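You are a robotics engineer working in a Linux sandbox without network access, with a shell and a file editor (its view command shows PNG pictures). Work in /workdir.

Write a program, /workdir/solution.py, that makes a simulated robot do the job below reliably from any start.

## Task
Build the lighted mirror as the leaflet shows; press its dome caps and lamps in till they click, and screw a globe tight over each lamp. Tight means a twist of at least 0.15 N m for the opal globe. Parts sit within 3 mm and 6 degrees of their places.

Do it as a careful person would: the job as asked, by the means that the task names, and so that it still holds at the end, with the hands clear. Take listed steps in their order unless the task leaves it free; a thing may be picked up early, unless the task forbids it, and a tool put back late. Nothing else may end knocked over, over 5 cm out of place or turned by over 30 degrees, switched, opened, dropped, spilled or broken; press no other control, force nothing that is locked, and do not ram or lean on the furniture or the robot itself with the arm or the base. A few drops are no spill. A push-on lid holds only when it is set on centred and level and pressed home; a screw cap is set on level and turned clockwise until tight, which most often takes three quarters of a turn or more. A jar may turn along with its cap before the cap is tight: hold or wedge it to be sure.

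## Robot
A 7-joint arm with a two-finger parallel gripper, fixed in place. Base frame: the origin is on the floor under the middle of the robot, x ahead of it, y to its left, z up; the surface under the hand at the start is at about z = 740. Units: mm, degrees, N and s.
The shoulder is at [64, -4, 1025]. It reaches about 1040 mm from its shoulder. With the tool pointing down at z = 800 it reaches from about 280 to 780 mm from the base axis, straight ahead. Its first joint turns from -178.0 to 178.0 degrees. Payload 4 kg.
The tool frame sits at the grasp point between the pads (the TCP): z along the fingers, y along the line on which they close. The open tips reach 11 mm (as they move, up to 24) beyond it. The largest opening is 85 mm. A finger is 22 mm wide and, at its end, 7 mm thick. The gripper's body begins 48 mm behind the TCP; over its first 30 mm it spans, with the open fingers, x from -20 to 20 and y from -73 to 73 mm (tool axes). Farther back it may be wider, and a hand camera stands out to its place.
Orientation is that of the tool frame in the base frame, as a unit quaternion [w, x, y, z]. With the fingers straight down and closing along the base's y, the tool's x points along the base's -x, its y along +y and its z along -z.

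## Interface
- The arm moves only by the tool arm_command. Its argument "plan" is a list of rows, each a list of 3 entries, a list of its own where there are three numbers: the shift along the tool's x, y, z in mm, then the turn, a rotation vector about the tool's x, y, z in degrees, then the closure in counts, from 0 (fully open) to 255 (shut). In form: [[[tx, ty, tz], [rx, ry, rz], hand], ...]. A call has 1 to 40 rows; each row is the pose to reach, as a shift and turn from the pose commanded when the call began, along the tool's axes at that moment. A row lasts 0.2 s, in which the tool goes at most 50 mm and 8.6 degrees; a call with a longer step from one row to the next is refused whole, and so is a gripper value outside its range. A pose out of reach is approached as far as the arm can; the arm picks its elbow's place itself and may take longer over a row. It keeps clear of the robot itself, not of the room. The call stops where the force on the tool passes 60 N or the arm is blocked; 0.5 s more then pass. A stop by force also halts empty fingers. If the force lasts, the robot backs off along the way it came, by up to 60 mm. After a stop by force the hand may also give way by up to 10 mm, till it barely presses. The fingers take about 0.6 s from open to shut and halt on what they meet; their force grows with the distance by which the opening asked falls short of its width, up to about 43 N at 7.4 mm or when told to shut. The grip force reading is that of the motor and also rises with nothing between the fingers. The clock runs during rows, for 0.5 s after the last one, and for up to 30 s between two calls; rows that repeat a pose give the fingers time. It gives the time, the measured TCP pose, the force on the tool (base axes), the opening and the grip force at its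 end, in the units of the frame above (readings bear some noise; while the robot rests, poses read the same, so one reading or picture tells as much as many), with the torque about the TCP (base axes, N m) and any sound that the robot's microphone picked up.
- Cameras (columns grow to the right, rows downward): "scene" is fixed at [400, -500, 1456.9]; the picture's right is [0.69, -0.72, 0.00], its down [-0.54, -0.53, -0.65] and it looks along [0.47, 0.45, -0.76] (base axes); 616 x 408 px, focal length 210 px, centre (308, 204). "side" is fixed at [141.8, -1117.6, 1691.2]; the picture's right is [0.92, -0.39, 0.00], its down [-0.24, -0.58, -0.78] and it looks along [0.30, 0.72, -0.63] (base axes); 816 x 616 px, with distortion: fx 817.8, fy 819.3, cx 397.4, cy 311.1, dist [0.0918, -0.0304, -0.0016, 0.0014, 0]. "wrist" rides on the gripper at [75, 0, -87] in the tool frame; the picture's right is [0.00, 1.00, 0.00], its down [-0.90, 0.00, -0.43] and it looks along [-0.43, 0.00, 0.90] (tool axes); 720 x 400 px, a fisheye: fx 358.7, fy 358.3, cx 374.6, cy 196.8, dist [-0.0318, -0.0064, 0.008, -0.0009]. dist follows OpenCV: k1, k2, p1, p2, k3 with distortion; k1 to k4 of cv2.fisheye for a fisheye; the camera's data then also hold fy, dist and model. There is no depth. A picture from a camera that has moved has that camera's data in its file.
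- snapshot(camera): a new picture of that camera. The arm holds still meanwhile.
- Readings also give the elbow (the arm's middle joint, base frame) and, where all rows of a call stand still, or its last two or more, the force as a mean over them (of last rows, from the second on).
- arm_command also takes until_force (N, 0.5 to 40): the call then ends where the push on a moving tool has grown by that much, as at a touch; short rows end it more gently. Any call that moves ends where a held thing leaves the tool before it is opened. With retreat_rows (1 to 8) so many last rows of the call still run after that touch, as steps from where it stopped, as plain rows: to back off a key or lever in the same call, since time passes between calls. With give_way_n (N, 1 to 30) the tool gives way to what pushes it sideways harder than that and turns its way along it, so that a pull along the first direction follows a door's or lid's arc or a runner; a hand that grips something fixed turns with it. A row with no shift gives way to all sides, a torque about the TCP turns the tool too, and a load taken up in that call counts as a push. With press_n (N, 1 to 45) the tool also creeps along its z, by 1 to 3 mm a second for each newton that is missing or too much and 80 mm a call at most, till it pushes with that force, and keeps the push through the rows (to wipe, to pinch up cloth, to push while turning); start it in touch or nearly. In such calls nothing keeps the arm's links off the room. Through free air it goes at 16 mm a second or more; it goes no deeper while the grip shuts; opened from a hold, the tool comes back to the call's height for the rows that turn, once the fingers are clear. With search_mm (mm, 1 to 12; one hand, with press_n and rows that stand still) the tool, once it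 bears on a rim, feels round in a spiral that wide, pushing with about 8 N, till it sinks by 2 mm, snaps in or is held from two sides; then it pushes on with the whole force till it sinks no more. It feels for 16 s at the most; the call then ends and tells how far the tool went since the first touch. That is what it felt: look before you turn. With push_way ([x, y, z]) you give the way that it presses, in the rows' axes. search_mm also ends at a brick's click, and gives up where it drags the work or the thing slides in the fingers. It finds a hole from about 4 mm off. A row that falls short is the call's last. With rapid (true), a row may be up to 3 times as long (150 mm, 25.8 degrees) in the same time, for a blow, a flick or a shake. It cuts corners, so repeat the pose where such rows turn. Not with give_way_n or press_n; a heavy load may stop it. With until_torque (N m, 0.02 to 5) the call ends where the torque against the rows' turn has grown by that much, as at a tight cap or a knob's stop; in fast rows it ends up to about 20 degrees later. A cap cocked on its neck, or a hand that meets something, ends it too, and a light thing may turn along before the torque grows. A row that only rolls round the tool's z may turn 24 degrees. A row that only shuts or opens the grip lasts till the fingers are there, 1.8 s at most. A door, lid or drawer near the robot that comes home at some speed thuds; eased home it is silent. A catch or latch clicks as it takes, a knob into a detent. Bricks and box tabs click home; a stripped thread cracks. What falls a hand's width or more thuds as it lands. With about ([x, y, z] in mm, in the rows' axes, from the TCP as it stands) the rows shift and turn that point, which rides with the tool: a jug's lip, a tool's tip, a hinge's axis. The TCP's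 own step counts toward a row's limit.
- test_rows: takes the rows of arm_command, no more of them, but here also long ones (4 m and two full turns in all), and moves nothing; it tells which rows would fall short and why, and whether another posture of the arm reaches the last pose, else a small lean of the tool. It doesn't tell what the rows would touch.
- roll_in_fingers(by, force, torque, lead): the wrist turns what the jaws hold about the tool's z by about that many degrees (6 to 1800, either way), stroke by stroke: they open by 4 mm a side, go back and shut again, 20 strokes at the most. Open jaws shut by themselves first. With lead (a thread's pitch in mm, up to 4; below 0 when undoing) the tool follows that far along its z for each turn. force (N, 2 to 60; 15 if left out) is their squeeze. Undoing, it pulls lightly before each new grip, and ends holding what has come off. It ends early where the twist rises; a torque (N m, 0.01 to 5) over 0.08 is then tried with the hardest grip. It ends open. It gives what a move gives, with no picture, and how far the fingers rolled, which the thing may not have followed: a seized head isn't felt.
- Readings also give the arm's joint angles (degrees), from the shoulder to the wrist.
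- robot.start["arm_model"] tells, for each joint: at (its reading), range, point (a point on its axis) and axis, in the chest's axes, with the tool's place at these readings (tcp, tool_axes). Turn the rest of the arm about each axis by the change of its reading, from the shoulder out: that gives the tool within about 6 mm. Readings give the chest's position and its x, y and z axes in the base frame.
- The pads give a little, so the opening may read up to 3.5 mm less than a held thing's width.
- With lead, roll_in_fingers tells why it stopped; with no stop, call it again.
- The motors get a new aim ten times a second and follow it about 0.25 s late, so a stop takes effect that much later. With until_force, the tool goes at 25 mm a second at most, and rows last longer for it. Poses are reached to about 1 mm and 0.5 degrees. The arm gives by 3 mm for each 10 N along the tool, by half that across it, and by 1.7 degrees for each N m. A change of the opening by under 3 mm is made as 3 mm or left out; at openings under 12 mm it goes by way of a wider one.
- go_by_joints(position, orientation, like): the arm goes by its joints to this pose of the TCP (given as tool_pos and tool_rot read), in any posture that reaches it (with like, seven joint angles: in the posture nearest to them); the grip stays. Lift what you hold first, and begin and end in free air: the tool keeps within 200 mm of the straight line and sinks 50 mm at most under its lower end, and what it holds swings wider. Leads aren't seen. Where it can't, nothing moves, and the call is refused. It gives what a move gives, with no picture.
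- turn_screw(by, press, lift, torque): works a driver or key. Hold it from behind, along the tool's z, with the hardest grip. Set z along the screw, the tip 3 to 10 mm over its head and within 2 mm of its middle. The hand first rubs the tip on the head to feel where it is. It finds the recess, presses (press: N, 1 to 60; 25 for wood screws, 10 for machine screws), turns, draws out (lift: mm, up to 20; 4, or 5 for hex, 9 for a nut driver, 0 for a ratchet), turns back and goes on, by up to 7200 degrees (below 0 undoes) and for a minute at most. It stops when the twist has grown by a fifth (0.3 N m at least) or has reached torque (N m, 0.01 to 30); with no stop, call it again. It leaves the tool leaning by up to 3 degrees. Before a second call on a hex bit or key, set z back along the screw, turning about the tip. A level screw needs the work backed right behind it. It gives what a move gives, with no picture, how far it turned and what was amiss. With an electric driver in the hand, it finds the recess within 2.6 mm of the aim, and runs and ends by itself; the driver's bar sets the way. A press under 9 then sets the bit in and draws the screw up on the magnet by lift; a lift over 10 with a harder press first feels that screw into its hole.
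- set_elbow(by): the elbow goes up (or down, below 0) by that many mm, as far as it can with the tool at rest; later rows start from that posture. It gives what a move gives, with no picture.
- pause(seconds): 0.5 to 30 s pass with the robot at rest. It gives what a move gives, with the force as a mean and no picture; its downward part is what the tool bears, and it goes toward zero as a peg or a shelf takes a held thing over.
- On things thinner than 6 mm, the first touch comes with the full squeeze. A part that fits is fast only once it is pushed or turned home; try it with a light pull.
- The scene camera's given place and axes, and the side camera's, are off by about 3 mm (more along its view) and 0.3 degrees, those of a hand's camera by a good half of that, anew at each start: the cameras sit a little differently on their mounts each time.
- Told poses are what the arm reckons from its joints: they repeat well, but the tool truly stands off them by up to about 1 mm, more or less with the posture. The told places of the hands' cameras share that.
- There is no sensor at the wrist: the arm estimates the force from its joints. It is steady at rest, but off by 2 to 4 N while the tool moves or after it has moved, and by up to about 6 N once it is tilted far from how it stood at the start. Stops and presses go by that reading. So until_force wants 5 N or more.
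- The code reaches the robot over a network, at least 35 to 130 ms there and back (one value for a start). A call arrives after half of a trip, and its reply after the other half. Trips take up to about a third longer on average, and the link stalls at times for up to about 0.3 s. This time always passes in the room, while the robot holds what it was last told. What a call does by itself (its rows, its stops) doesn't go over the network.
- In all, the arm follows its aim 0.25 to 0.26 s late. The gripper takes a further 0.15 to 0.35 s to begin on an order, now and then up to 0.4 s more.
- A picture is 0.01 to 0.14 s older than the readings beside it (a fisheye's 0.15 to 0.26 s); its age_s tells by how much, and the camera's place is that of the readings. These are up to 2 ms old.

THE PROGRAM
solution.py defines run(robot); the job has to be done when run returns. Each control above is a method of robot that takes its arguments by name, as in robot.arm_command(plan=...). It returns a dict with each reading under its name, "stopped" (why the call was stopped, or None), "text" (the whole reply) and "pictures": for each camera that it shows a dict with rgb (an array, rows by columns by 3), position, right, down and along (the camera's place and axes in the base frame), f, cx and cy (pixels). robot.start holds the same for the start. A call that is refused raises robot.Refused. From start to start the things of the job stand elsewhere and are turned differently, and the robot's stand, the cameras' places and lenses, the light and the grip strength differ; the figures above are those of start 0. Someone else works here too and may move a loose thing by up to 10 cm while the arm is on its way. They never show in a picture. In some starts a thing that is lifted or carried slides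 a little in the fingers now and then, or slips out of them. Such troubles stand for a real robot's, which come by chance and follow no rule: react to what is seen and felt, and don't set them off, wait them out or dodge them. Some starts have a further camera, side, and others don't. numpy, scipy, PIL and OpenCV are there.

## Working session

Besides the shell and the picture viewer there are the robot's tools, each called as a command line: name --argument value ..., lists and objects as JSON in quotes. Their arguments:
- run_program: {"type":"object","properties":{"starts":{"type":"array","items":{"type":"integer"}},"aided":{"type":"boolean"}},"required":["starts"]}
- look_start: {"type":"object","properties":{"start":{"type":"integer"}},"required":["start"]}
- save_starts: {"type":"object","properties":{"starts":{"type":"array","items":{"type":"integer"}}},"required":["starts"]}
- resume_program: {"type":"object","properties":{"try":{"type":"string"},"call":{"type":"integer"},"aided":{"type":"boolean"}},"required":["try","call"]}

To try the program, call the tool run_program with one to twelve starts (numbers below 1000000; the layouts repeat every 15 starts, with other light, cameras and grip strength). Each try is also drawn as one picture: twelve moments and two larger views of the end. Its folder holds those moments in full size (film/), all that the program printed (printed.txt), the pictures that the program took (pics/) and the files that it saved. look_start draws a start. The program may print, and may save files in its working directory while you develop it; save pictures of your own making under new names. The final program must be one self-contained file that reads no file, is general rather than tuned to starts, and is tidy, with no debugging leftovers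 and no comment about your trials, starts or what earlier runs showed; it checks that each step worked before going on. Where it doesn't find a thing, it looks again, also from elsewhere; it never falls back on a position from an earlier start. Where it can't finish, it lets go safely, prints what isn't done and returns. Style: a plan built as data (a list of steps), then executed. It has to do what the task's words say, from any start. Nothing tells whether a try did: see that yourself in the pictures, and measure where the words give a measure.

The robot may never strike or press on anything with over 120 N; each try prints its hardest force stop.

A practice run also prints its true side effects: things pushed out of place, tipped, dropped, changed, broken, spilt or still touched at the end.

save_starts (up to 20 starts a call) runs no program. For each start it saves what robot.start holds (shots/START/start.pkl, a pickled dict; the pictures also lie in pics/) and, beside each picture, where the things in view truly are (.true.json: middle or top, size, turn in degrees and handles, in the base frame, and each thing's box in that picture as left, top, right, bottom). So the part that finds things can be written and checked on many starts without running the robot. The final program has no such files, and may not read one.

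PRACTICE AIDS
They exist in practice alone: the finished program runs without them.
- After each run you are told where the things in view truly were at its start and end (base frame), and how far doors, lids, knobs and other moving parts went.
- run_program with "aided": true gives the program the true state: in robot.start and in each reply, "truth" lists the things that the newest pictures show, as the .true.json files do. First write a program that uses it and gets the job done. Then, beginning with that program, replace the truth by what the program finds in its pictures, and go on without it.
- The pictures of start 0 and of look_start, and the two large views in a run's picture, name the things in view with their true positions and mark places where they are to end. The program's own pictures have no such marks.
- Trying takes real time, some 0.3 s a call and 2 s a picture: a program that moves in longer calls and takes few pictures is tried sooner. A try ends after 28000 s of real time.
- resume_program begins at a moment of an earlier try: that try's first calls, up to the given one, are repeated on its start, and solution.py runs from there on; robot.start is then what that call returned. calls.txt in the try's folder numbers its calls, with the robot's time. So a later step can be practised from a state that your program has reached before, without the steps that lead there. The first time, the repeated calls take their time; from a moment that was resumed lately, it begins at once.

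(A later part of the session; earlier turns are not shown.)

```bash
cd /workdir && ls && wc -l src/*.py
```

```text
__pycache__
lib.py
log.txt
mk.sh
pics
runs
shots
solution.py
src
src_015
src_016
src_021
start0
t
v
    19 src/00_head.py
    27 src/05_sizes.py
   128 src/10_geometry.py
    49 src/15_hand.py
   132 src/20_camera.py
   194 src/25_fitting.py
   176 src/30_things.py
   387 src/35_table.py
   235 src/50_arm.py
   308 src/55_planner.py
   417 src/60_job.py
  2072 total
```

```bash
cd /workdir && cat src/60_job.py
```

```text
# ---------------------------------------------------------------- the job

COUNTS = {CAP: len(PINS), LAMP: len(SOCKETS), GLOBE: len(SOCKETS)}
ATTEMPTS = 8
WRIST_SWING = 140.0     # how far the last joint turns either way in a stroke


class Builder:
    def __init__(self, robot):
        self.arm = Arm(robot)
        self.table = self.planner = self.hold = self.pane_source = None
        self.surveys = 0
        self.wound = 0.0    # how far the globe in the hand is screwed on

    def travel(self, goal, *then):
        """Goes to goal over everything, in a posture from which the poses in then can be reached too."""
        arm = self.arm
        arm.lift_elbow()
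        corners = self.planner.route(goal, self.hold)
        if arm.awkward or not arm.reaches(*corners, *then):
            self.straighten()
            corners = self.planner.route(goal, self.hold)
            if not arm.reaches(*corners, *then):
                raise Trouble("a pose is out of reach")
        arm.move(*corners)
        if norm(arm.state["force"]) > 14:
            raise Trouble("the hand has met something on its way")

    def straighten(self):
        """Takes the arm back to its plain posture, high over the near edge of the table."""
        arm = self.arm
        side = bearing(arm.aim[:3, 3] - arm.shoulder)
        point = arm.shoulder * [1, 1, 0] + apply(rot_z(side), (440, 0, self.table.chart.level + 260))
        lifted = raised(arm.aim, max(self.table.chart.level + 150 - arm.aim[2, 3], 0))
        arm.follow(arm.path(arm.aim, arm.eased(lifted, FULL_SPAN - 20)))
        drawn_in = arm.eased(shift(*point - lifted[:3, 3]) @ lifted, FULL_SPAN - 20)
        if arm.reaches(drawn_in):
            arm.follow(arm.path(arm.aim, drawn_in))
        arm.lift_elbow()
        arm.go_by_joints(shift(*point) @ hand_turn(side, 10))

    # -- looking

    def find_frame(self):
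        """Looks round the robot until the frame is in sight."""
        arm, views = self.arm, []
        first = bearing(arm.pose[:3, 3] - arm.shoulder)
        arm.closure = 0
        for side in sorted(range(-50, 51, 25), key=lambda side: abs(side - first / 3)):
            point = arm.shoulder * [1, 1, 0] + apply(rot_z(side), (480, 0, TABLE_GUESS))
            arm.go_by_joints(arm.aimed(point, 440, side, 25))
            arm.stay()
            views.append(arm.look())
            arm.camera.wood = wood_colour(views[-1:])
            frame = spot_frame([View(arm.camera, v.rgb, v.tool, v.width) for v in views], arm.shoulder)
            if frame is not None:
                self.table = Table(frame)
                self.planner = Planner(arm, self.table)
                return
        raise Trouble("the frame is nowhere to be seen")

    def survey(self):
        """Takes pictures of the whole table, each time from other places, and reads them."""
        arm, table, relief, views = self.arm, self.table, self.table.relief(), []
        dx, dy = ((0, 0), (40, 50), (70, -60), (20, -30))[self.surveys % 4]
        arm.closure = 0
        for row, (x, pitch) in enumerate(((-300, 5), (-100, 20), (140, 40))):
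            for y in (400, 130, -130, -400)[::(-1) ** row]:
                point = apply(table.chart.origin, (x + dx, y + dy, 0))
                poses = [arm.aimed(point, 400, bearing(point - arm.shoulder), p) for p in range(pitch, 70, 5)]
                pose = next((p for p in poses if arm.strain(p) < 0.7 and relief.hand_lack(p[None], 85, 40)[0] < 0),
                            poses[-1])
                if self.surveys:
                    self.travel(pose)
                else:
                    arm.move(pose)
                if abs(arm.joints[2]) > 35 and not views:
                    arm.go_by_joints(pose)
                views.append(arm.look())
        if not self.surveys:
            calibrate(views)
            arm.camera.wood = wood_colour(views)
        self.surveys += 1
        table.read(views, {kind: count - sum(k is kind for k, _ in table.seated) for kind, count in COUNTS.items()})

    def inspect(self, part):
        """Measures a loose part from close by."""
        views = []
        self.arm.closure = 0
        for pose in self.planner.viewpoints(part.centre, self.table.relief(part)):
            self.travel(pose)
            views.append(self.arm.look())
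        seen = self.table.measure_again(part, views)
        if seen.likeness < 0.5:
            raise Trouble(f"the {part.kind.name} is not where it was")
        part.pose, part.likeness = self.table.grounded(seen), seen.likeness

    def look_at_hold(self):
        """Corrects the held part's pose by a picture."""
        view, hold = self.arm.look(), self.hold
        part = Part(hold.kind, view.tool @ hold.pose)
        if hold.kind.give:
            seen = refine(view, part, part.axes(view.tool[:3, 1]), hold.kind.give)
            if seen.likeness > 0.5:
                hold.pose = inverse(view.tool) @ seen.pose

    def check_hold(self):
        if abs(self.arm.width - self.hold.width) > 5:
            raise Trouble("what the hand held has slipped out")

    # -- taking and putting down

    def choose(self, kind):
        """The part of this kind that is surest and easiest to take; one that has fallen on the frame goes first."""
        parts = [part for part in self.table.loose if part.kind is kind]
        if not parts:
            raise Trouble(f"no {kind.name} in sight")
        return min(parts, key=lambda part: self.planner.grasp(part, self.table.relief(part), limit=9).cost
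                   + 20 * max(0.7 - part.likeness, 0)
                   - 8 * (self.table.on_frame(part.centre) and not self.planner.whim))

    def take(self, part, to_use):
        """Grips a loose part and lifts it; returns False where the fingers have no room for that."""
        arm, kind = self.arm, part.kind
        if kind is not LAMP or part.tilt > 1:   # a standing lamp is in a socket, whose place is known
            self.inspect(part)
        grasp = self.planner.grasp(part, self.table.relief(part), to_use)
        if grasp.tool is None:
            return False
        arm.closure = closure_for(grasp.opening)
        self.travel(raised(grasp.tool, 50 if kind is GLOBE else 40), grasp.tool)
        view = self.table.uncluttered([arm.look()], part.centre)[0]
        seen = refine(view, part, shift(*part.centre), (3, 3, 0, 0, 0, 0))
        if seen.likeness < 0.35 or norm(seen.centre - part.centre) > 6:
            raise Trouble(f"the {kind.name} is not where it was")
        tool = shift(*seen.centre - part.centre) @ grasp.tool
        arm.move(raised(tool, 30))
        if arm.lower(tool, 0) > 4.5:
            raise Trouble(f"the fingers met something beside the {kind.name}")
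        if arm.stopped:
            arm.rise(1.3)
        self.hold = grasp.hold
        self.hold.pose[[0, 2], 3] = (inverse(arm.pose) @ seen.pose)[[0, 2], 3]
        self.grip()
        self.table.loose.remove(part)
        arm.rise(45)
        self.check_hold()
        self.look_at_hold()
        return True

    def make_room(self, part):
        """Takes a neighbour out of the way, or else drags the part itself into the open."""
        arm, table, planner = self.arm, self.table, self.planner
        if planner.grasp(part, table.relief(*table.loose)).tool is not None:
            for other in sorted(table.loose, key=lambda other: norm(other.centre - part.centre))[1:4]:
                if self.take(other, to_use=False):
                    self.put_down(to_use=False)
                    return
        rake = planner.raking(part)
        arm.closure = closure_for(0)
        self.travel(raised(rake.tool, 30), rake.tool)
        arm.lower(rake.tool, 3, force=5)
        arm.follow(arm.path(arm.aim, shift(*rake.way - 0.5 * UP) @ arm.aim, 3.0), until_force=20)
        arm.rise(40)
        part.pose = shift(*0.7 * rake.way) @ part.pose

    def put_down(self, to_use):
        """Sets the held part on a free place of the table."""
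        arm, kind = self.arm, self.hold.kind
        place = self.planner.resting_place(self.hold, to_use, arm.aim[:3, 3])
        self.travel(raised(place.tool, 30), place.tool)
        arm.lower(place.tool, 6)
        arm.rise(0.6)
        self.let_go(14)
        part = Part(kind, place.tool @ place.hold.pose)
        self.table.loose.append(part)
        arm.rise(50)
        return part

    def grip(self):
        self.arm.grip(self.hold.width)
        self.check_hold()

    def let_go(self, gap):
        width, self.hold, self.wound = self.hold.width, None, 0.0
        self.arm.open(width + gap)

    def fetch(self, kind):
        """Ends with a part of this kind in the hand, held so that it can be put in."""
        part = self.choose(kind)
        for _ in range(7):
            if not self.take(part, to_use=True):
                self.make_room(part)
            elif self.hold.ready and self.planner.seating(self.hold, self.table.relief()).tool is not None:
                return
            else:
                part = self.put_down(to_use=True)
        raise Trouble(f"could not get a good hold of a {kind.name}")

    # -- putting in

    def present(self):
        """Brings the held part just over a free pin or socket. Gives that place and the tool's pose when it is home."""
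        arm, table, hold = self.arm, self.table, self.hold
        for _ in range(3):
            seating = self.planner.seating(hold, table.relief()) if hold.ready else NO_CHOICE
            if seating.tool is None:
                break
            self.travel(raised(seating.tool, hold.kind.hover), seating.tool)
            self.check_hold()
            frame = self.follow_frame(arm.look())
            at, spin = seating.place
            seat = levelled(frame @ flat_pose(*at, SEAT_HEIGHT, spin))
            tool = seat @ inverse(hold.pose)
            change = inverse(seating.tool) @ tool
            if norm(change[:3, 3]) < 4 and norm(turn_of(change)) < 6:
                arm.move(raised(tool, hold.kind.hover - 8), step=10)
                tool = shift(*(tool[:3, 3] - arm.pose[:3, 3]) * [0.5, 0.5, 0]) @ tool
                return (hold.kind, at), flat_pose(*at, SEAT_HEIGHT, spin), tool
        raise Trouble(f"the {hold.kind.name} does not sit right in the hand")

    def engage(self, tool, entry):
        """Lowers the held thing onto its pin or into its socket. Gives its height over its seat."""
        arm = self.arm
        height = arm.lower(tool, 2, gently=entry + 4)
        for width in (3, 5):
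            if height < entry - 3:
                break
            arm.search(10, width)
            height = arm.pose[2, 3] - tool[2, 3]
            if norm(arm.pose[:2, 3] - tool[:2, 3]) > 6:
                raise Trouble("the hand has slid off the place")
        return height

    def press_in(self, kind):
        """A cap or lamp: onto its place, and pressed until it clicks."""
        arm = self.arm
        self.fetch(kind)
        place, seat, tool = self.present()
        clicks = arm.clicks
        if self.engage(tool, kind.entry) > kind.entry - 2 and arm.clicks == clicks:
            raise Trouble(f"the {kind.name} does not go in")
        for force in (26, 38):
            if arm.clicks == clicks:
                arm.press(force)
        if arm.clicks == clicks:
            raise Trouble(f"the {kind.name} did not click")
        self.let_go(9)
        self.table.seated[place] = seat
        arm.rise(45)

    def screw_on(self, kind):
        """A globe: over a lamp, and turned clockwise until it is tight."""
        arm = self.arm
        self.fetch(kind)
        place, seat, tool = self.present()
        if arm.lower(raised(tool, kind.entry), 6) > 4:
            raise Trouble("the globe does not go over the lamp")
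        self.check_hold()
        axis, stalls = (tool @ self.hold.pose)[:3, 3], 0
        while stalls < 3 or self.wound < THREAD_ANGLE - 60:
            if stalls > 5:
                raise Trouble("the globe jams")
            if self.wound > THREAD_ANGLE + 900:
                raise Trouble("the globe does not get tight")
            if arm.joints[6] < 40 - WRIST_SWING:
                self.wind_back(axis)
            angle = self.twist(axis, arm.joints[6] + WRIST_SWING)
            self.wound += max(angle, 0)
            stalls = (stalls * (angle < 25) + 1) * bool(arm.stopped)
        self.check_hold()
        self.let_go(9)
        self.table.seated[place] = seat
        arm.rise(45)

    def wind_back(self, axis):
        """Takes a new grip on the globe, with the wrist turned back for another stroke."""
        arm = self.arm
        arm.open(self.hold.width + 9)
        centred = shift(*axis[:2] - arm.aim[:2, 3], 1) @ arm.aim
        self.hold.pose[:2, 3] = 0
        arm.follow(arm.path(arm.aim, centred, 3.0), rest=0)
        arm.roll(arm.joints[6] - WRIST_SWING)
        arm.lift_elbow()
        self.grip()

    def twist(self, axis, angle):
        """Turns the held globe clockwise along its thread, with a light push, until it resists. Gives the angle."""
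        arm, start, before = self.arm, self.arm.aim, self.arm.joints[6]
        poses = [raised(turned_at(start, rot_z(-a), axis), -1 - THREAD_PITCH * a / 360)
                 for a in np.linspace(0, angle, math.ceil(angle / 8.2) + 1)[1:]]
        if not arm.follow(poses, rest=1, until_torque=0.3) and "torque" not in arm.stopped:
            raise Trouble(f"the arm {arm.stopped}")
        rolled = before - arm.joints[6]
        return rolled + wrap(bearing(start[:3, 0]) - bearing(arm.pose[:3, 0]) - rolled)

    def lay_pane(self, _):
        """The pane: by its boss onto the frame's four pins, the boss toward the switch."""
        arm, table = self.arm, self.table
        seat = shift(0, 0, FRAME_TOP)
        grip = min((shift(BOSS_AT, 0, 28) @ hand_turn(heading) for heading in (90, -90)),
                   key=lambda grip: arm.strain(np.array([table.pane @ grip, table.frame @ seat @ grip])).max())
        arm.closure = 0
        self.travel(raised(table.frame @ seat @ grip, 65))
        self.follow_frame(arm.look())
        self.take_pane(grip)
        target = table.frame @ seat
        self.travel(raised(target @ inverse(self.hold.pose), 30))
        self.check_hold()
        view = arm.look()
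        pane, fit = table.fit_pane([view], view.tool @ self.hold.pose)
        if fit < 0.3:
            raise Trouble("the pane has shifted in the hand")
        tool = target @ inverse(pane) @ view.tool
        arm.move(raised(tool, 20), step=8)
        self.engage(tool, PIN_TOP - FRAME_TOP)
        if not arm.stopped and arm.pose[2, 3] > tool[2, 3] + 1:
            arm.lower(tool, 2)
        if arm.pose[2, 3] > tool[2, 3] + 5:
            raise Trouble("the pane does not go onto the pins")
        self.let_go(16)
        table.pane, table.pane_home = target, True
        arm.closure = 0
        arm.rise(70)
        view = arm.look()
        self.follow_frame(view)
        pane, fit = table.fit_pane([view], table.pane)
        off = inverse(table.pane) @ pane
        if fit < 0.3 or norm(off[:3, 3]) > 3 or norm(turn_of(off)) > 2:
            table.pane_home = False
            raise Trouble("the pane does not lie in its place")

    def take_pane(self, grip):
        arm, table = self.arm, self.table
        self.travel(raised(table.pane @ grip, 60), table.pane @ grip)
        pane, fit = table.fit_pane([arm.look()], table.pane)
        if fit < 0.4:
            raise Trouble("the pane is not where it was")
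        self.pane_source = pane @ grip
        arm.closure = closure_for(2 * BOSS_RADIUS + 16)
        arm.move(raised(self.pane_source, 28))
        if arm.lower(self.pane_source, 0) > 4:
            raise Trouble("the fingers met something over the pane")
        self.hold = Hold(None, inverse(grip), 2 * BOSS_RADIUS)
        self.hold.pose[2, 3] = (inverse(arm.pose) @ pane)[2, 3]
        self.grip()
        table.pane = None
        arm.rise(30, step=8)

    def follow_frame(self, view):
        """Corrects the frame's place by a close picture."""
        held = [] if self.hold is None else [apply(view.tool, self.hold.points)]
        frame, fit = self.table.fit_frame([view], held)
        if fit < 0.35:
            raise Trouble("the frame is not where it was")
        self.table.move_frame(frame)
        return frame

    # -- carrying out steps

    def recover(self):
        """Frees the hand after a failure."""
        arm = self.arm
        if self.wound:
            angle, self.wound = min(self.wound, THREAD_ANGLE) + 360, 0.0
            arm.unscrew(angle)
            arm.grip(self.hold.width)
        if self.hold is None or abs(arm.width - self.hold.width) > 5:
            self.hold = None
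            arm.open(arm.width + 8)
            arm.rise(50)
        elif self.hold.kind is None:
            arm.rise(25)
            self.travel(raised(self.pane_source, 30))
            arm.lower(self.pane_source, 8)
            self.let_go(16)
            arm.rise(50)
        else:
            arm.rise(40)
            self.put_down(to_use=True)

    def carry_out(self, action, kind):
        """Does one step, looking at the whole table anew after each failure."""
        for attempt in range(ATTEMPTS):
            try:
                if self.table is None:
                    self.find_frame()
                if attempt or not self.surveys:
                    self.survey()
                self.planner.whim = 0.8 * max(attempt - 1, 0)
                action(self, kind)
                return True
            except (Trouble, self.arm.robot.Refused) as trouble:
                print(f"Trouble: {trouble}.")
            for _ in range(3):
                try:
                    self.recover()
                    break
                except (Trouble, self.arm.robot.Refused) as trouble:
                    print(f"Trouble: {trouble}.")
        return False


PLAN = ([("lay the pane on the pins", Builder.lay_pane, None)]
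        + [(f"press in dome cap {n + 1}", Builder.press_in, CAP) for n in range(COUNTS[CAP])]
        + [(f"press in lamp {n + 1}", Builder.press_in, LAMP) for n in range(COUNTS[LAMP])]
        + [(f"screw on globe {n + 1}", Builder.screw_on, GLOBE) for n in range(COUNTS[GLOBE])])


def run(robot):
    builder = Builder(robot)
    for number, (_, action, kind) in enumerate(PLAN):
        if not builder.carry_out(action, kind):
            print("Not done: " + "; ".join(name for name, _, _ in PLAN[number:]) + ".")
            return
    builder.arm.rise(100)
    print("The mirror is built.")
```

```bash
cd /workdir && cat src/35_table.py
```

```text
# ---------------------------------------------------------------- the table seen from above

def whiteness(tints):
    return nearness(tints, WHITE, 0.12) * np.clip((tints[..., 2] - 0.55) / 0.2, 0, 1)


def woodness(tints):
    return nearness(tints, (0, 0), 0.1) * (tints[..., 2] > 0)


def spots_of(kind, chart, tints, region, count):
    """The cells of a chart at which its tints best show a lone spot of this kind's colour and size."""
    if kind is CAP:
        return chart.blobs(np.clip(-tints[..., 1] / 0.3, 0, 1) * region, 8, count)
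    if kind is LAMP:
        return chart.blobs(cv2.morphologyEx(whiteness(tints), cv2.MORPH_CLOSE, disc(2)) * region, 9, count)
    return chart.blobs(whiteness(tints) * region, 20, count)


class Chart:
    """A grid laid on the table."""

    def __init__(self, origin, xs, ys, cell):
        self.origin, self.low, self.cell = origin, np.array([xs[0], ys[0]]), cell
        self.to_local = inverse(origin)
        self.level = origin[2, 3]
        xy = np.dstack(np.meshgrid(np.arange(*xs, cell), np.arange(*ys, cell), indexing="ij"))
        self.shape = xy.shape[:2]
        self.ground = apply(origin, np.dstack([xy, np.zeros(self.shape)]))

    def cells(self, points):
        return (apply(self.to_local, points)[..., :2] - self.low) / self.cell

    def at(self, layer, points):
        cells = np.clip(np.rint(self.cells(points)).astype(int), 0, np.subtract(self.shape, 1))
        return layer[cells[..., 0], cells[..., 1]]

    def footprint(self, points, margin=0):
        mask = np.zeros(self.shape, np.uint8)
        corners = np.round(self.cells(points)[:, ::-1] * 16).astype(np.int32)
        cv2.fillConvexPoly(mask, cv2.convexHull(corners), 1, shift=4)
        return (cv2.dilate(mask, disc(round(margin / self.cell))) if margin else mask) > 0

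    def mosaic(self, views, heights):
        """Tint and light at these heights over each cell, mostly from the steepest views; 0 where none shows it."""
        points = self.ground + UP * np.asarray(heights)[..., None]
        total, weights = 0, 0
        for view in views:
            pixels, rays = view.project(points), view.eye - points
            weight = np.maximum(rays[..., 2] / np.linalg.norm(rays, axis=-1), 0) ** 12 * sample(view.clear, pixels)
            total = total + sample(np.dstack([view.tint, view.light]), pixels) * weight[..., None]
            weights = weights + weight
        return (total / np.where(weights > 1e-5, weights, np.inf)[..., None]).astype(np.float32)

    def find_box(self, inside, outside, half, yaws, band=20, rim=10):
        """The box best filled by one layer along its edge and by another round it: its pose and a score up to 1."""
        def mean(layer, kernel):
            return cv2.filter2D(layer.astype(np.float32), -1, kernel / kernel.sum(), borderType=cv2.BORDER_CONSTANT)

        reach = math.ceil((math.hypot(*half) + rim) / self.cell)
        x, y = np.mgrid[-reach:reach + 1, -reach:reach + 1] * self.cell
        found = []
        for yaw in yaws:
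            cos, sin = math.cos(math.radians(yaw)), math.sin(math.radians(yaw))
            out = np.maximum(np.abs(x * cos + y * sin) - half[0], np.abs(y * cos - x * sin) - half[1])
            score = mean(inside, (out < 0) & (out > -band)) + mean(outside, (out > 0) & (out < rim)) - 1
            found.append((float(score.max()), yaw, np.unravel_index(score.argmax(), self.shape)))
        score, yaw, cell = max(found)
        return flat_pose(*self.ground[cell], bearing(self.origin[:3, 0]) + yaw), score

    def blobs(self, layer, radius, count):
        """The places where layer best shows a lone spot of this radius."""
        inner = cv2.GaussianBlur(layer.astype(np.float32), (0, 0), 0.6 * radius / self.cell)
        score = inner - 0.7 * cv2.GaussianBlur(inner, (0, 0), 1.5 * radius / self.cell)
        peaks = np.argwhere((score >= cv2.dilate(score, disc(round(radius / self.cell)))) & (score > 0.08))
        return sorted(map(tuple, peaks), key=lambda cell: -score[cell])[:count]


def levelled(pose, z=None):
    return flat_pose(*pose[:2, 3], pose[2, 3] if z is None else z, bearing(pose[:3, 0]))


def nearest_views(views, point, count):
    return sorted((v for v in views if v.at(v.clear, [point])[0]), key=lambda v: norm(v.eye - point))[:count]


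def spot_frame(views, shoulder):
    """Roughly where the frame lies, with x away from the robot; None if the pictures do not show it."""
    chart = Chart(shift(0, 0, TABLE_GUESS), (-100, 1100), (-900, 900), 4.0)
    pink = nearness(chart.mosaic(views, FRAME_TOP), PINK, 0.12)
    pose, score = chart.find_box(pink, 1 - pink, FRAME_HALF, range(-90, 90, 3), band=25, rim=14)
    if score < 0.45:
        return None
    return pose if np.dot(pose[:3, 0], pose[:3, 3] - shoulder) > 0 else pose @ rot_z(180)


class Table:
    """What is where on the table."""

    def __init__(self, frame):
        self.chart = Chart(levelled(frame), (-420, 480), (-740, 740), 2.0)
        self.frame = frame
        self.pane = self.board = self.ribs = self.rack = self.leaflet = self.inland = None
        self.pane_home = False
        self.loose, self.seated = [], {}
        self.clutter = np.zeros(self.chart.shape, np.float32)

    # -- heights

    def heap(self, bodies):
        """A chart of the heights of convex bodies, each taken as high as its top."""
        heights = np.zeros(self.chart.shape, np.float32)
        for body in bodies:
            covered = self.chart.footprint(body)
            heights[covered] = np.maximum(heights[covered], body[:, 2].max() - self.chart.level)
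        return heights

    def flat_things(self):
        things = [(self.frame, slab(FRAME_HALF, FRAME_TOP)), (self.pane, PANE_GLASS.points), (self.pane, PANE_BOSS),
                  (self.board, BOARD_EDGE.points), (self.rack, BOARD_EDGE.points + (RACK_TO_TRAY, 0, 0))]
        return [apply(pose, points) for pose, points in things if pose is not None]

    def fittings(self):
        things = [(self.rack, RACK_BODY.points), (self.frame, box((-118, -102), (-24, 24), (40,)))]
        things += [(self.frame, turned_shape((radius, top)) + (*at, 0))
                   for at in SOCKETS for radius, top in ((16.1, 24.2), (9.5, SOCKET_TOP))]
        things += [(self.ribs, slab(RIB_HALF, RIB_TOP) + (x, 0, 0)) for x in (-RIB_AT, RIB_AT)]
        things += [(self.rack, turned_shape((8.5, 14.5)) + (RACK_TO_TRAY + x, y, 0)) for x, y in PEGS]
        return [apply(pose, points) for pose, points in things if pose is not None]

    def floor(self):
        return self.heap(self.flat_things())

    def seated_parts(self):
        return [Part(kind, self.frame @ pose) for (kind, _), pose in self.seated.items()]

    def relief(self, *but):
        """The heights of everything but these parts."""
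        parts = [body for part in self.loose + self.seated_parts() if part not in but for body in part.bulk]
        return Relief(self.chart, np.maximum(self.heap(self.flat_things() + self.fittings() + parts), self.clutter))

    def grounded(self, part):
        """The part's pose with a small error in height taken out, so that it rests on what is under it."""
        gap = (part.points[:, 2] - self.chart.level - self.chart.at(self.floor(), part.points)).min()
        return raised(part.pose, -np.clip(gap, -2, 4) if gap < 7 else -1)

    def move_frame(self, frame):
        self.frame = levelled(frame, self.chart.level)
        if self.pane_home:
            self.pane = self.frame @ shift(0, 0, FRAME_TOP)

    def leaflet_bodies(self):
        """Points on the leaflet's foot plate and on the sheet that leans back from its front."""
        if self.leaflet is None:
            return []
        across = np.linspace(-LEAFLET_HALF, LEAFLET_HALF, 9)
        return [apply(self.leaflet, box(np.linspace(0, LEAFLET_FOOT, 9), across, (0,))),
                apply(self.leaflet @ rot_y(LEAFLET_LEAN), box((0,), across, np.linspace(0, LEAFLET_LENGTH, 9)))]

    # -- reading the pictures

    def fit_frame(self, views, held=()):
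        """The frame's pose in these pictures, and the share of its outline that fits."""
        covers = [part.points for part in self.seated_parts()] + list(held)
        pieces = [FRAME_BODY] + FRAME_RINGS + ([] if self.pane_home else [FRAME_PANEL])
        slack = np.array([4, 4, 2, 0.3, 0.3, 2])
        return fit_edges([view.without(covers) for view in views], pieces, self.frame, slack, (8, 4, 2, 2))

    def read(self, views, wanted):
        """Finds everything anew in pictures of the whole table; wanted tells how many parts of each kind lie loose."""
        chart = self.chart
        wood, high = woodness(chart.mosaic(views, 0)), chart.mosaic(views, 20)
        top = self.find_top(wood)
        self.read_frame(views, high)
        self.read_leaflet(views, wood, top & ~chart.footprint(apply(self.frame, slab(FRAME_HALF, 0)), 2))
        views = [view.without(self.leaflet_bodies()) for view in views]
        stand = self.leaflet_heights()
        if not self.pane_home:
            self.read_pane(views, high, top & (stand == 0))
        self.read_rack(views, high, top & (stand == 0))
        floor = self.floor()
        near = chart.mosaic(views, floor + 7)
        cloth = self.cloth_heights(views, top & (near[..., 0] < CLOTH_RED))
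        walls = ndimage.maximum_filter1d(top, 61, axis=0, origin=-30) == 0     # none on the robot's side
        self.inland = shrunk(top, 35)
        self.clutter = np.maximum.reduce([stand, cloth, 600.0 * walls]).astype(np.float32)
        free = shrunk(top, 8) & (near[..., 2] > 0) & (stand == 0) & (cloth < 20)
        covers = self.fittings() + ([] if self.pane_home else [apply(self.pane, PANE_GLASS.points)])
        free &= cv2.dilate(self.heap(covers), disc(1)) < 17
        self.read_parts(views, wanted, free)
        free &= cv2.dilate(cloth, disc(6)) == 0
        for part in self.loose:
            free &= ~chart.footprint(part.points, 10)
        odd = free & (cv2.dilate(floor, disc(4)) < 12) & (nearness(near, (0, 0), 0.16) < 0.3)
        odd = cv2.morphologyEx(odd.astype(np.uint8), cv2.MORPH_OPEN, disc(2))
        self.clutter = np.maximum(self.clutter, odd * (floor + 22))

    @staticmethod
    def find_top(wood):
        labels, _ = ndimage.label(cv2.morphologyEx((wood > 0.5).astype(np.uint8), cv2.MORPH_OPEN, disc(4)))
        sizes = np.bincount(labels.ravel())
        cells = np.argwhere((labels > 0) & (sizes[labels] > 0.15 * sizes[1:].max()))
        return cv2.fillConvexPoly(np.zeros(wood.shape, np.uint8), cv2.convexHull(cells[:, ::-1].copy()), 1) > 0

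    def cloth_heights(self, views, blue):
        """How high the cloth can be: a point is on it only where no picture shows the wood behind it."""
        heights = np.zeros(self.chart.shape, np.float32)
        cells = np.argwhere(cv2.morphologyEx(blue.astype(np.uint8), cv2.MORPH_OPEN, disc(2)))
        if len(cells):
            area = tuple(slice(low, high + 1) for low, high in zip(cells.min(0), cells.max(0)))
            wood = [view.clear * (view.tint[..., 0] > CLOTH_RED / 2).astype(np.float32) for view in views]
            for level in range(5, 50, 5):
                points = self.chart.ground[area] + level * UP
                hidden = [sample(layer, view.project(points)) < 0.5 for view, layer in zip(views, wood)]
                heights[area][blue[area] & np.all(hidden, 0)] = level + 3
        return cv2.morphologyEx(heights, cv2.MORPH_OPEN, disc(1))

    def leaflet_heights(self):
        if self.leaflet is None:
            return np.zeros(self.chart.shape)
        x, y, _ = np.moveaxis(apply(inverse(self.leaflet), self.chart.ground), -1, 0)
        lean = math.radians(LEAFLET_LEAN)
        heights = np.clip(x / math.tan(lean) + 5, 5, LEAFLET_LENGTH * math.cos(lean) + 5)
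        return heights * ((x > -2) & (x < LEAFLET_FOOT) & (np.abs(y) < LEAFLET_HALF + 2))

    def read_leaflet(self, views, wood, region):
        """Finds the middle of the leaflet's front edge; x points back from there."""
        rough, score = self.chart.find_box((1 - wood) * region, wood, (50, LEAFLET_HALF), range(-12, 13), band=50)
        if score > 0.3:
            near = nearest_views([view for view in views if view.eye[2] > self.chart.level + 290], rough[:3, 3], 6)
            pose, _ = max((fit_edges(near, [LEAFLET_SHEET], rough @ shift(-50, y, 0),
                                     np.array([9, 9, 0.1, 0.02, 0.5, 3]), (9, 5, 3, 2)) for y in range(-36, 37, 12)),
                          key=lambda result: result[1])
            self.leaflet = levelled(pose, self.chart.level)

    def read_frame(self, views, tints):
        pink = nearness(tints, PINK, 0.12)
        rough, score = self.chart.find_box(pink, 1 - pink, FRAME_HALF, range(-40, 41, 2), band=25)
        if score < 0.4:
            raise Trouble("the frame is not in sight")
        near = nearest_views(views, rough[:3, 3], 3)
        switch = box((-110,), (-16, -12, 12, 16), (FRAME_TOP,))
        self.frame = min((rough, rough @ rot_z(180)),
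                         key=lambda pose: np.mean([v.at(v.rgb[..., RED], apply(pose, switch)) for v in near]))
        self.move_frame(self.fit_frame(near)[0])

    def read_pane(self, views, tints, region):
        """Finds the pane, on its board or on whatever else it may lie, and which way round its boss is."""
        chart = self.chart
        plain = np.maximum(woodness(tints), nearness(tints, PINK, 0.07))
        grey = (1 - plain) * (tints[..., 0] > CLOTH_RED) * region
        rough, score = chart.find_box(grey, plain, PANE_HALF, range(-90, 90, 3), band=40)
        if score < 0.3:
            raise Trouble("the pane is not in sight")
        near = nearest_views(views, rough[:3, 3], 3)
        fits = [self.fit_pane(near, raised(rough, z), 8) for z in (RIB_TOP, 0, BOARD_TOP, FRAME_TOP, PIN_TOP)]
        pane = max(fits, key=lambda result: result[1] + 0.1 * (result is fits[0]))[0]
        as_is, turned = (fit_edges(near, [BOSS_RIM], pose, np.repeat([0.3, 0.05], 3), (2,))[1]
                         for pose in (pane, pane @ rot_z(180)))
        self.pane = pane @ rot_z(180 * (turned > as_is + 0.1))
        if self.ribs is None:
            self.ribs = levelled(self.pane, chart.level)
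            guesses = [self.ribs @ shift(x, y, 0) for x in (-16, 0, 16) for y in range(-48, 49, 16)]
            pose, fit = max((fit_edges(near[:2], [BOARD_EDGE], guess, np.array([9, 9, 0.3, 0.05, 0.05, 3]), (9, 4, 2))
                             for guess in guesses), key=lambda result: result[1])
            self.board = levelled(pose, chart.level) if fit > 0.3 else None

    def read_rack(self, views, tints, region):
        chart = self.chart
        rough, score = chart.find_box(whiteness(tints) * region, woodness(tints), RACK_HALF, range(-30, 31, 2))
        if score > 0.35:
            pose, _ = fit_edges(nearest_views(views, rough[:3, 3], 3),
                                [RACK_BODY, Edged(BOARD_EDGE.points + (RACK_TO_TRAY, 0, 0), RED, 1)], rough,
                                np.array([4, 4, 0.5, 0.05, 0.05, 2]), (5, 3, 2))
            self.rack = levelled(pose, chart.level)

    @staticmethod
    def fit_pane(views, guess, slack=5.0):
        """The pane's pose and the share of its outline that fits. Height and tilt change only on good evidence."""
        (flat, flat_fit), (free, free_fit) = (
            fit_edges(views, [PANE_GLASS], guess, np.array([slack, slack, dz, tilt, tilt, 3]), (14, 8, 4, 2, 2))
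            for dz, tilt in ((0.02, 0.01), (slack, 2)))
        return (free, free_fit) if free_fit > flat_fit + 0.2 else (flat, flat_fit)

    def read_parts(self, views, wanted, free):
        """Tries where parts were last seen and the spots in each kind's colour, and keeps what looks most like them."""
        before, self.loose = self.loose, []
        for kind in (kind for kind in (GLOBE, LAMP, CAP) if wanted[kind]):
            relief, found = self.relief(), self.standing_lamps(views) if kind is LAMP else []
            for part in self.loose + self.seated_parts() + found:
                free = free & ~self.chart.footprint(part.points, 4)
            centres = [part.centre for part in before if part.kind is kind and part.likeness > 0.7]
            for centre in centres + self.likely_places(kind, views, free, wanted[kind]):
                sure = [part for part in found if part.likeness > 0.85]
                seeing = nearest_views([v for v in views if relief.shows(v.eye, centre + 7 * UP)], centre, 3)
                if not seeing or len(sure) >= wanted[kind] or any(norm(p.centre - centre) < 7 for p in sure):
                    continue
                part = measure(kind, self.uncluttered(seeing, centre, plain=kind is LAMP), centre)
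                part.likeness -= 0.15 * (len(seeing) == 1)
                if part.likeness > 0.35 and norm(part.centre - centre) < kind.radius + 4 and not self.taken(part):
                    found.append(part)
                    found = [p for p in found if not any(p.overlaps(q) and p.likeness < q.likeness for q in found)]
            self.loose += sorted(found, key=lambda part: -part.likeness)[:wanted[kind]]

    def likely_places(self, kind, views, free, count):
        """Where the middles of loose parts of this kind may be: on the table, on the frame, or over a lamp."""
        chart, heights = self.chart, self.floor() + (24 if kind is GLOBE else 7)
        views = [view.without(part.points for part in self.loose + self.seated_parts() if part.kind is GLOBE)
                 for view in views]
        frame = chart.footprint(apply(self.frame, slab(FRAME_HALF, 0)))
        on_table = [view.on_wood() for view in views] if kind is LAMP else views
        cells = spots_of(kind, chart, chart.mosaic(on_table, heights), free & ~frame, count + 8)
        if self.pane_home and kind is not CAP:
            views = [view.on_frame(apply(self.pane, PANE_GLASS.points)) for view in views]
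        cells += spots_of(kind, chart, chart.mosaic(views, heights), free & frame, count + 3)
        return [chart.ground[cell] + UP * heights[cell] for cell in cells] + [
            apply(self.frame, (*at, SOCKET_TOP + 24)) for at in SOCKETS
            if kind is GLOBE and (LAMP, at) in self.seated and (GLOBE, at) not in self.seated]

    def standing_lamps(self, views):
        """Lamps that have fallen into a free socket and stand there loose."""
        parts = [Part(LAMP, self.frame @ flat_pose(*at, SEAT_HEIGHT + 3, 90))
                 for at in SOCKETS if self.pane_home and (LAMP, at) not in self.seated]
        for part in parts:
            seeing = self.uncluttered(nearest_views(views, part.centre, 3), part.centre)
            part.likeness = sum(Patch(view, LAMP.look, part.centre, 30).likeness(part.pose) for view in seeing) / 3
        return [part for part in parts if part.likeness > 0.7]

    def on_frame(self, point):
        return bool(np.all(np.abs(apply(inverse(self.frame), point)[:2]) < FRAME_HALF))

    def taken(self, seen, but=None):
        """Whether another part is known to be where this one is seen."""
        seated = [part for part in self.seated_parts() if part.kind is seen.kind or part.kind is GLOBE]
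        return any(seen.overlaps(other) for other in self.loose + seated if other is not but)

    def measure_again(self, part, views):
        """The part as close pictures show it; where it fits badly, the spots of its colour near by are tried too."""
        views = self.uncluttered(views, part.centre)
        found = [measure(part.kind, views, part.centre)]
        if found[0].likeness < 0.8:
            chart = Chart(shift(*part.centre), (-50, 50), (-50, 50), 2.0)
            cells = spots_of(part.kind, chart, chart.mosaic(views, 0), 1, 2)
            found += [measure(part.kind, views, chart.ground[cell]) for cell in cells]
        return max(found, key=lambda seen: seen.likeness - self.taken(seen, but=part))

    def uncluttered(self, views, centre, plain=False):
        """The views without the things that hide the part at centre or might be taken for a piece of it."""
        bodies = self.leaflet_bodies() + [part.points for part in self.loose + self.seated_parts()
                                          if part.kind is GLOBE and norm(part.centre - centre) > 22]
        if self.rack is not None:
            bodies.append(apply(self.rack, dotted([RACK_BODY.points], 12)))
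        views = [view.without(bodies) for view in views]
        for view in views:
            view.clear[ndimage.binary_dilation(view.tint[..., 0] < CLOTH_RED, iterations=2)] = 0
        if self.pane_home and self.on_frame(centre):
            return [view.on_frame(apply(self.pane, PANE_GLASS.points)) for view in views]
        return [view.on_wood() for view in views] if plain else views


class Relief:
    """The heights of things on the table, to keep the hand clear of them."""

    def __init__(self, chart, heights):
        self.chart, self.heights = chart, heights + np.float32(chart.level)
        self.grown = {0: self.heights}

    def at(self, points, margin=0):
        """The height of the highest thing within margin of each point."""
        cells = round(margin / self.chart.cell)
        if cells not in self.grown:
            self.grown[cells] = cv2.dilate(self.heights, disc(cells))
        return self.chart.at(self.grown[cells], points)

    def shows(self, eye, point):
        """Whether nothing stands between the eye and a small thing."""
        ray = point + (eye - point) * np.linspace(0.03, 1, 80)[:, None]
        return bool(np.all(ray[:, 2] > self.at(ray) - 3))

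    def lack(self, poses, points, margin):
        """By how much each pose would have to rise for these points of it to clear everything."""
        placed = points @ poses[:, :3, :3].transpose(0, 2, 1) + poses[:, None, :3, 3]
        return (self.at(placed, margin) - placed[..., 2]).max(1)

    def hand_lack(self, poses, width, margin):
        tips, rest = hand_points(round(width))
        return np.maximum(self.lack(poses, tips, margin), self.lack(poses, rest, margin + 4) + 3)
```

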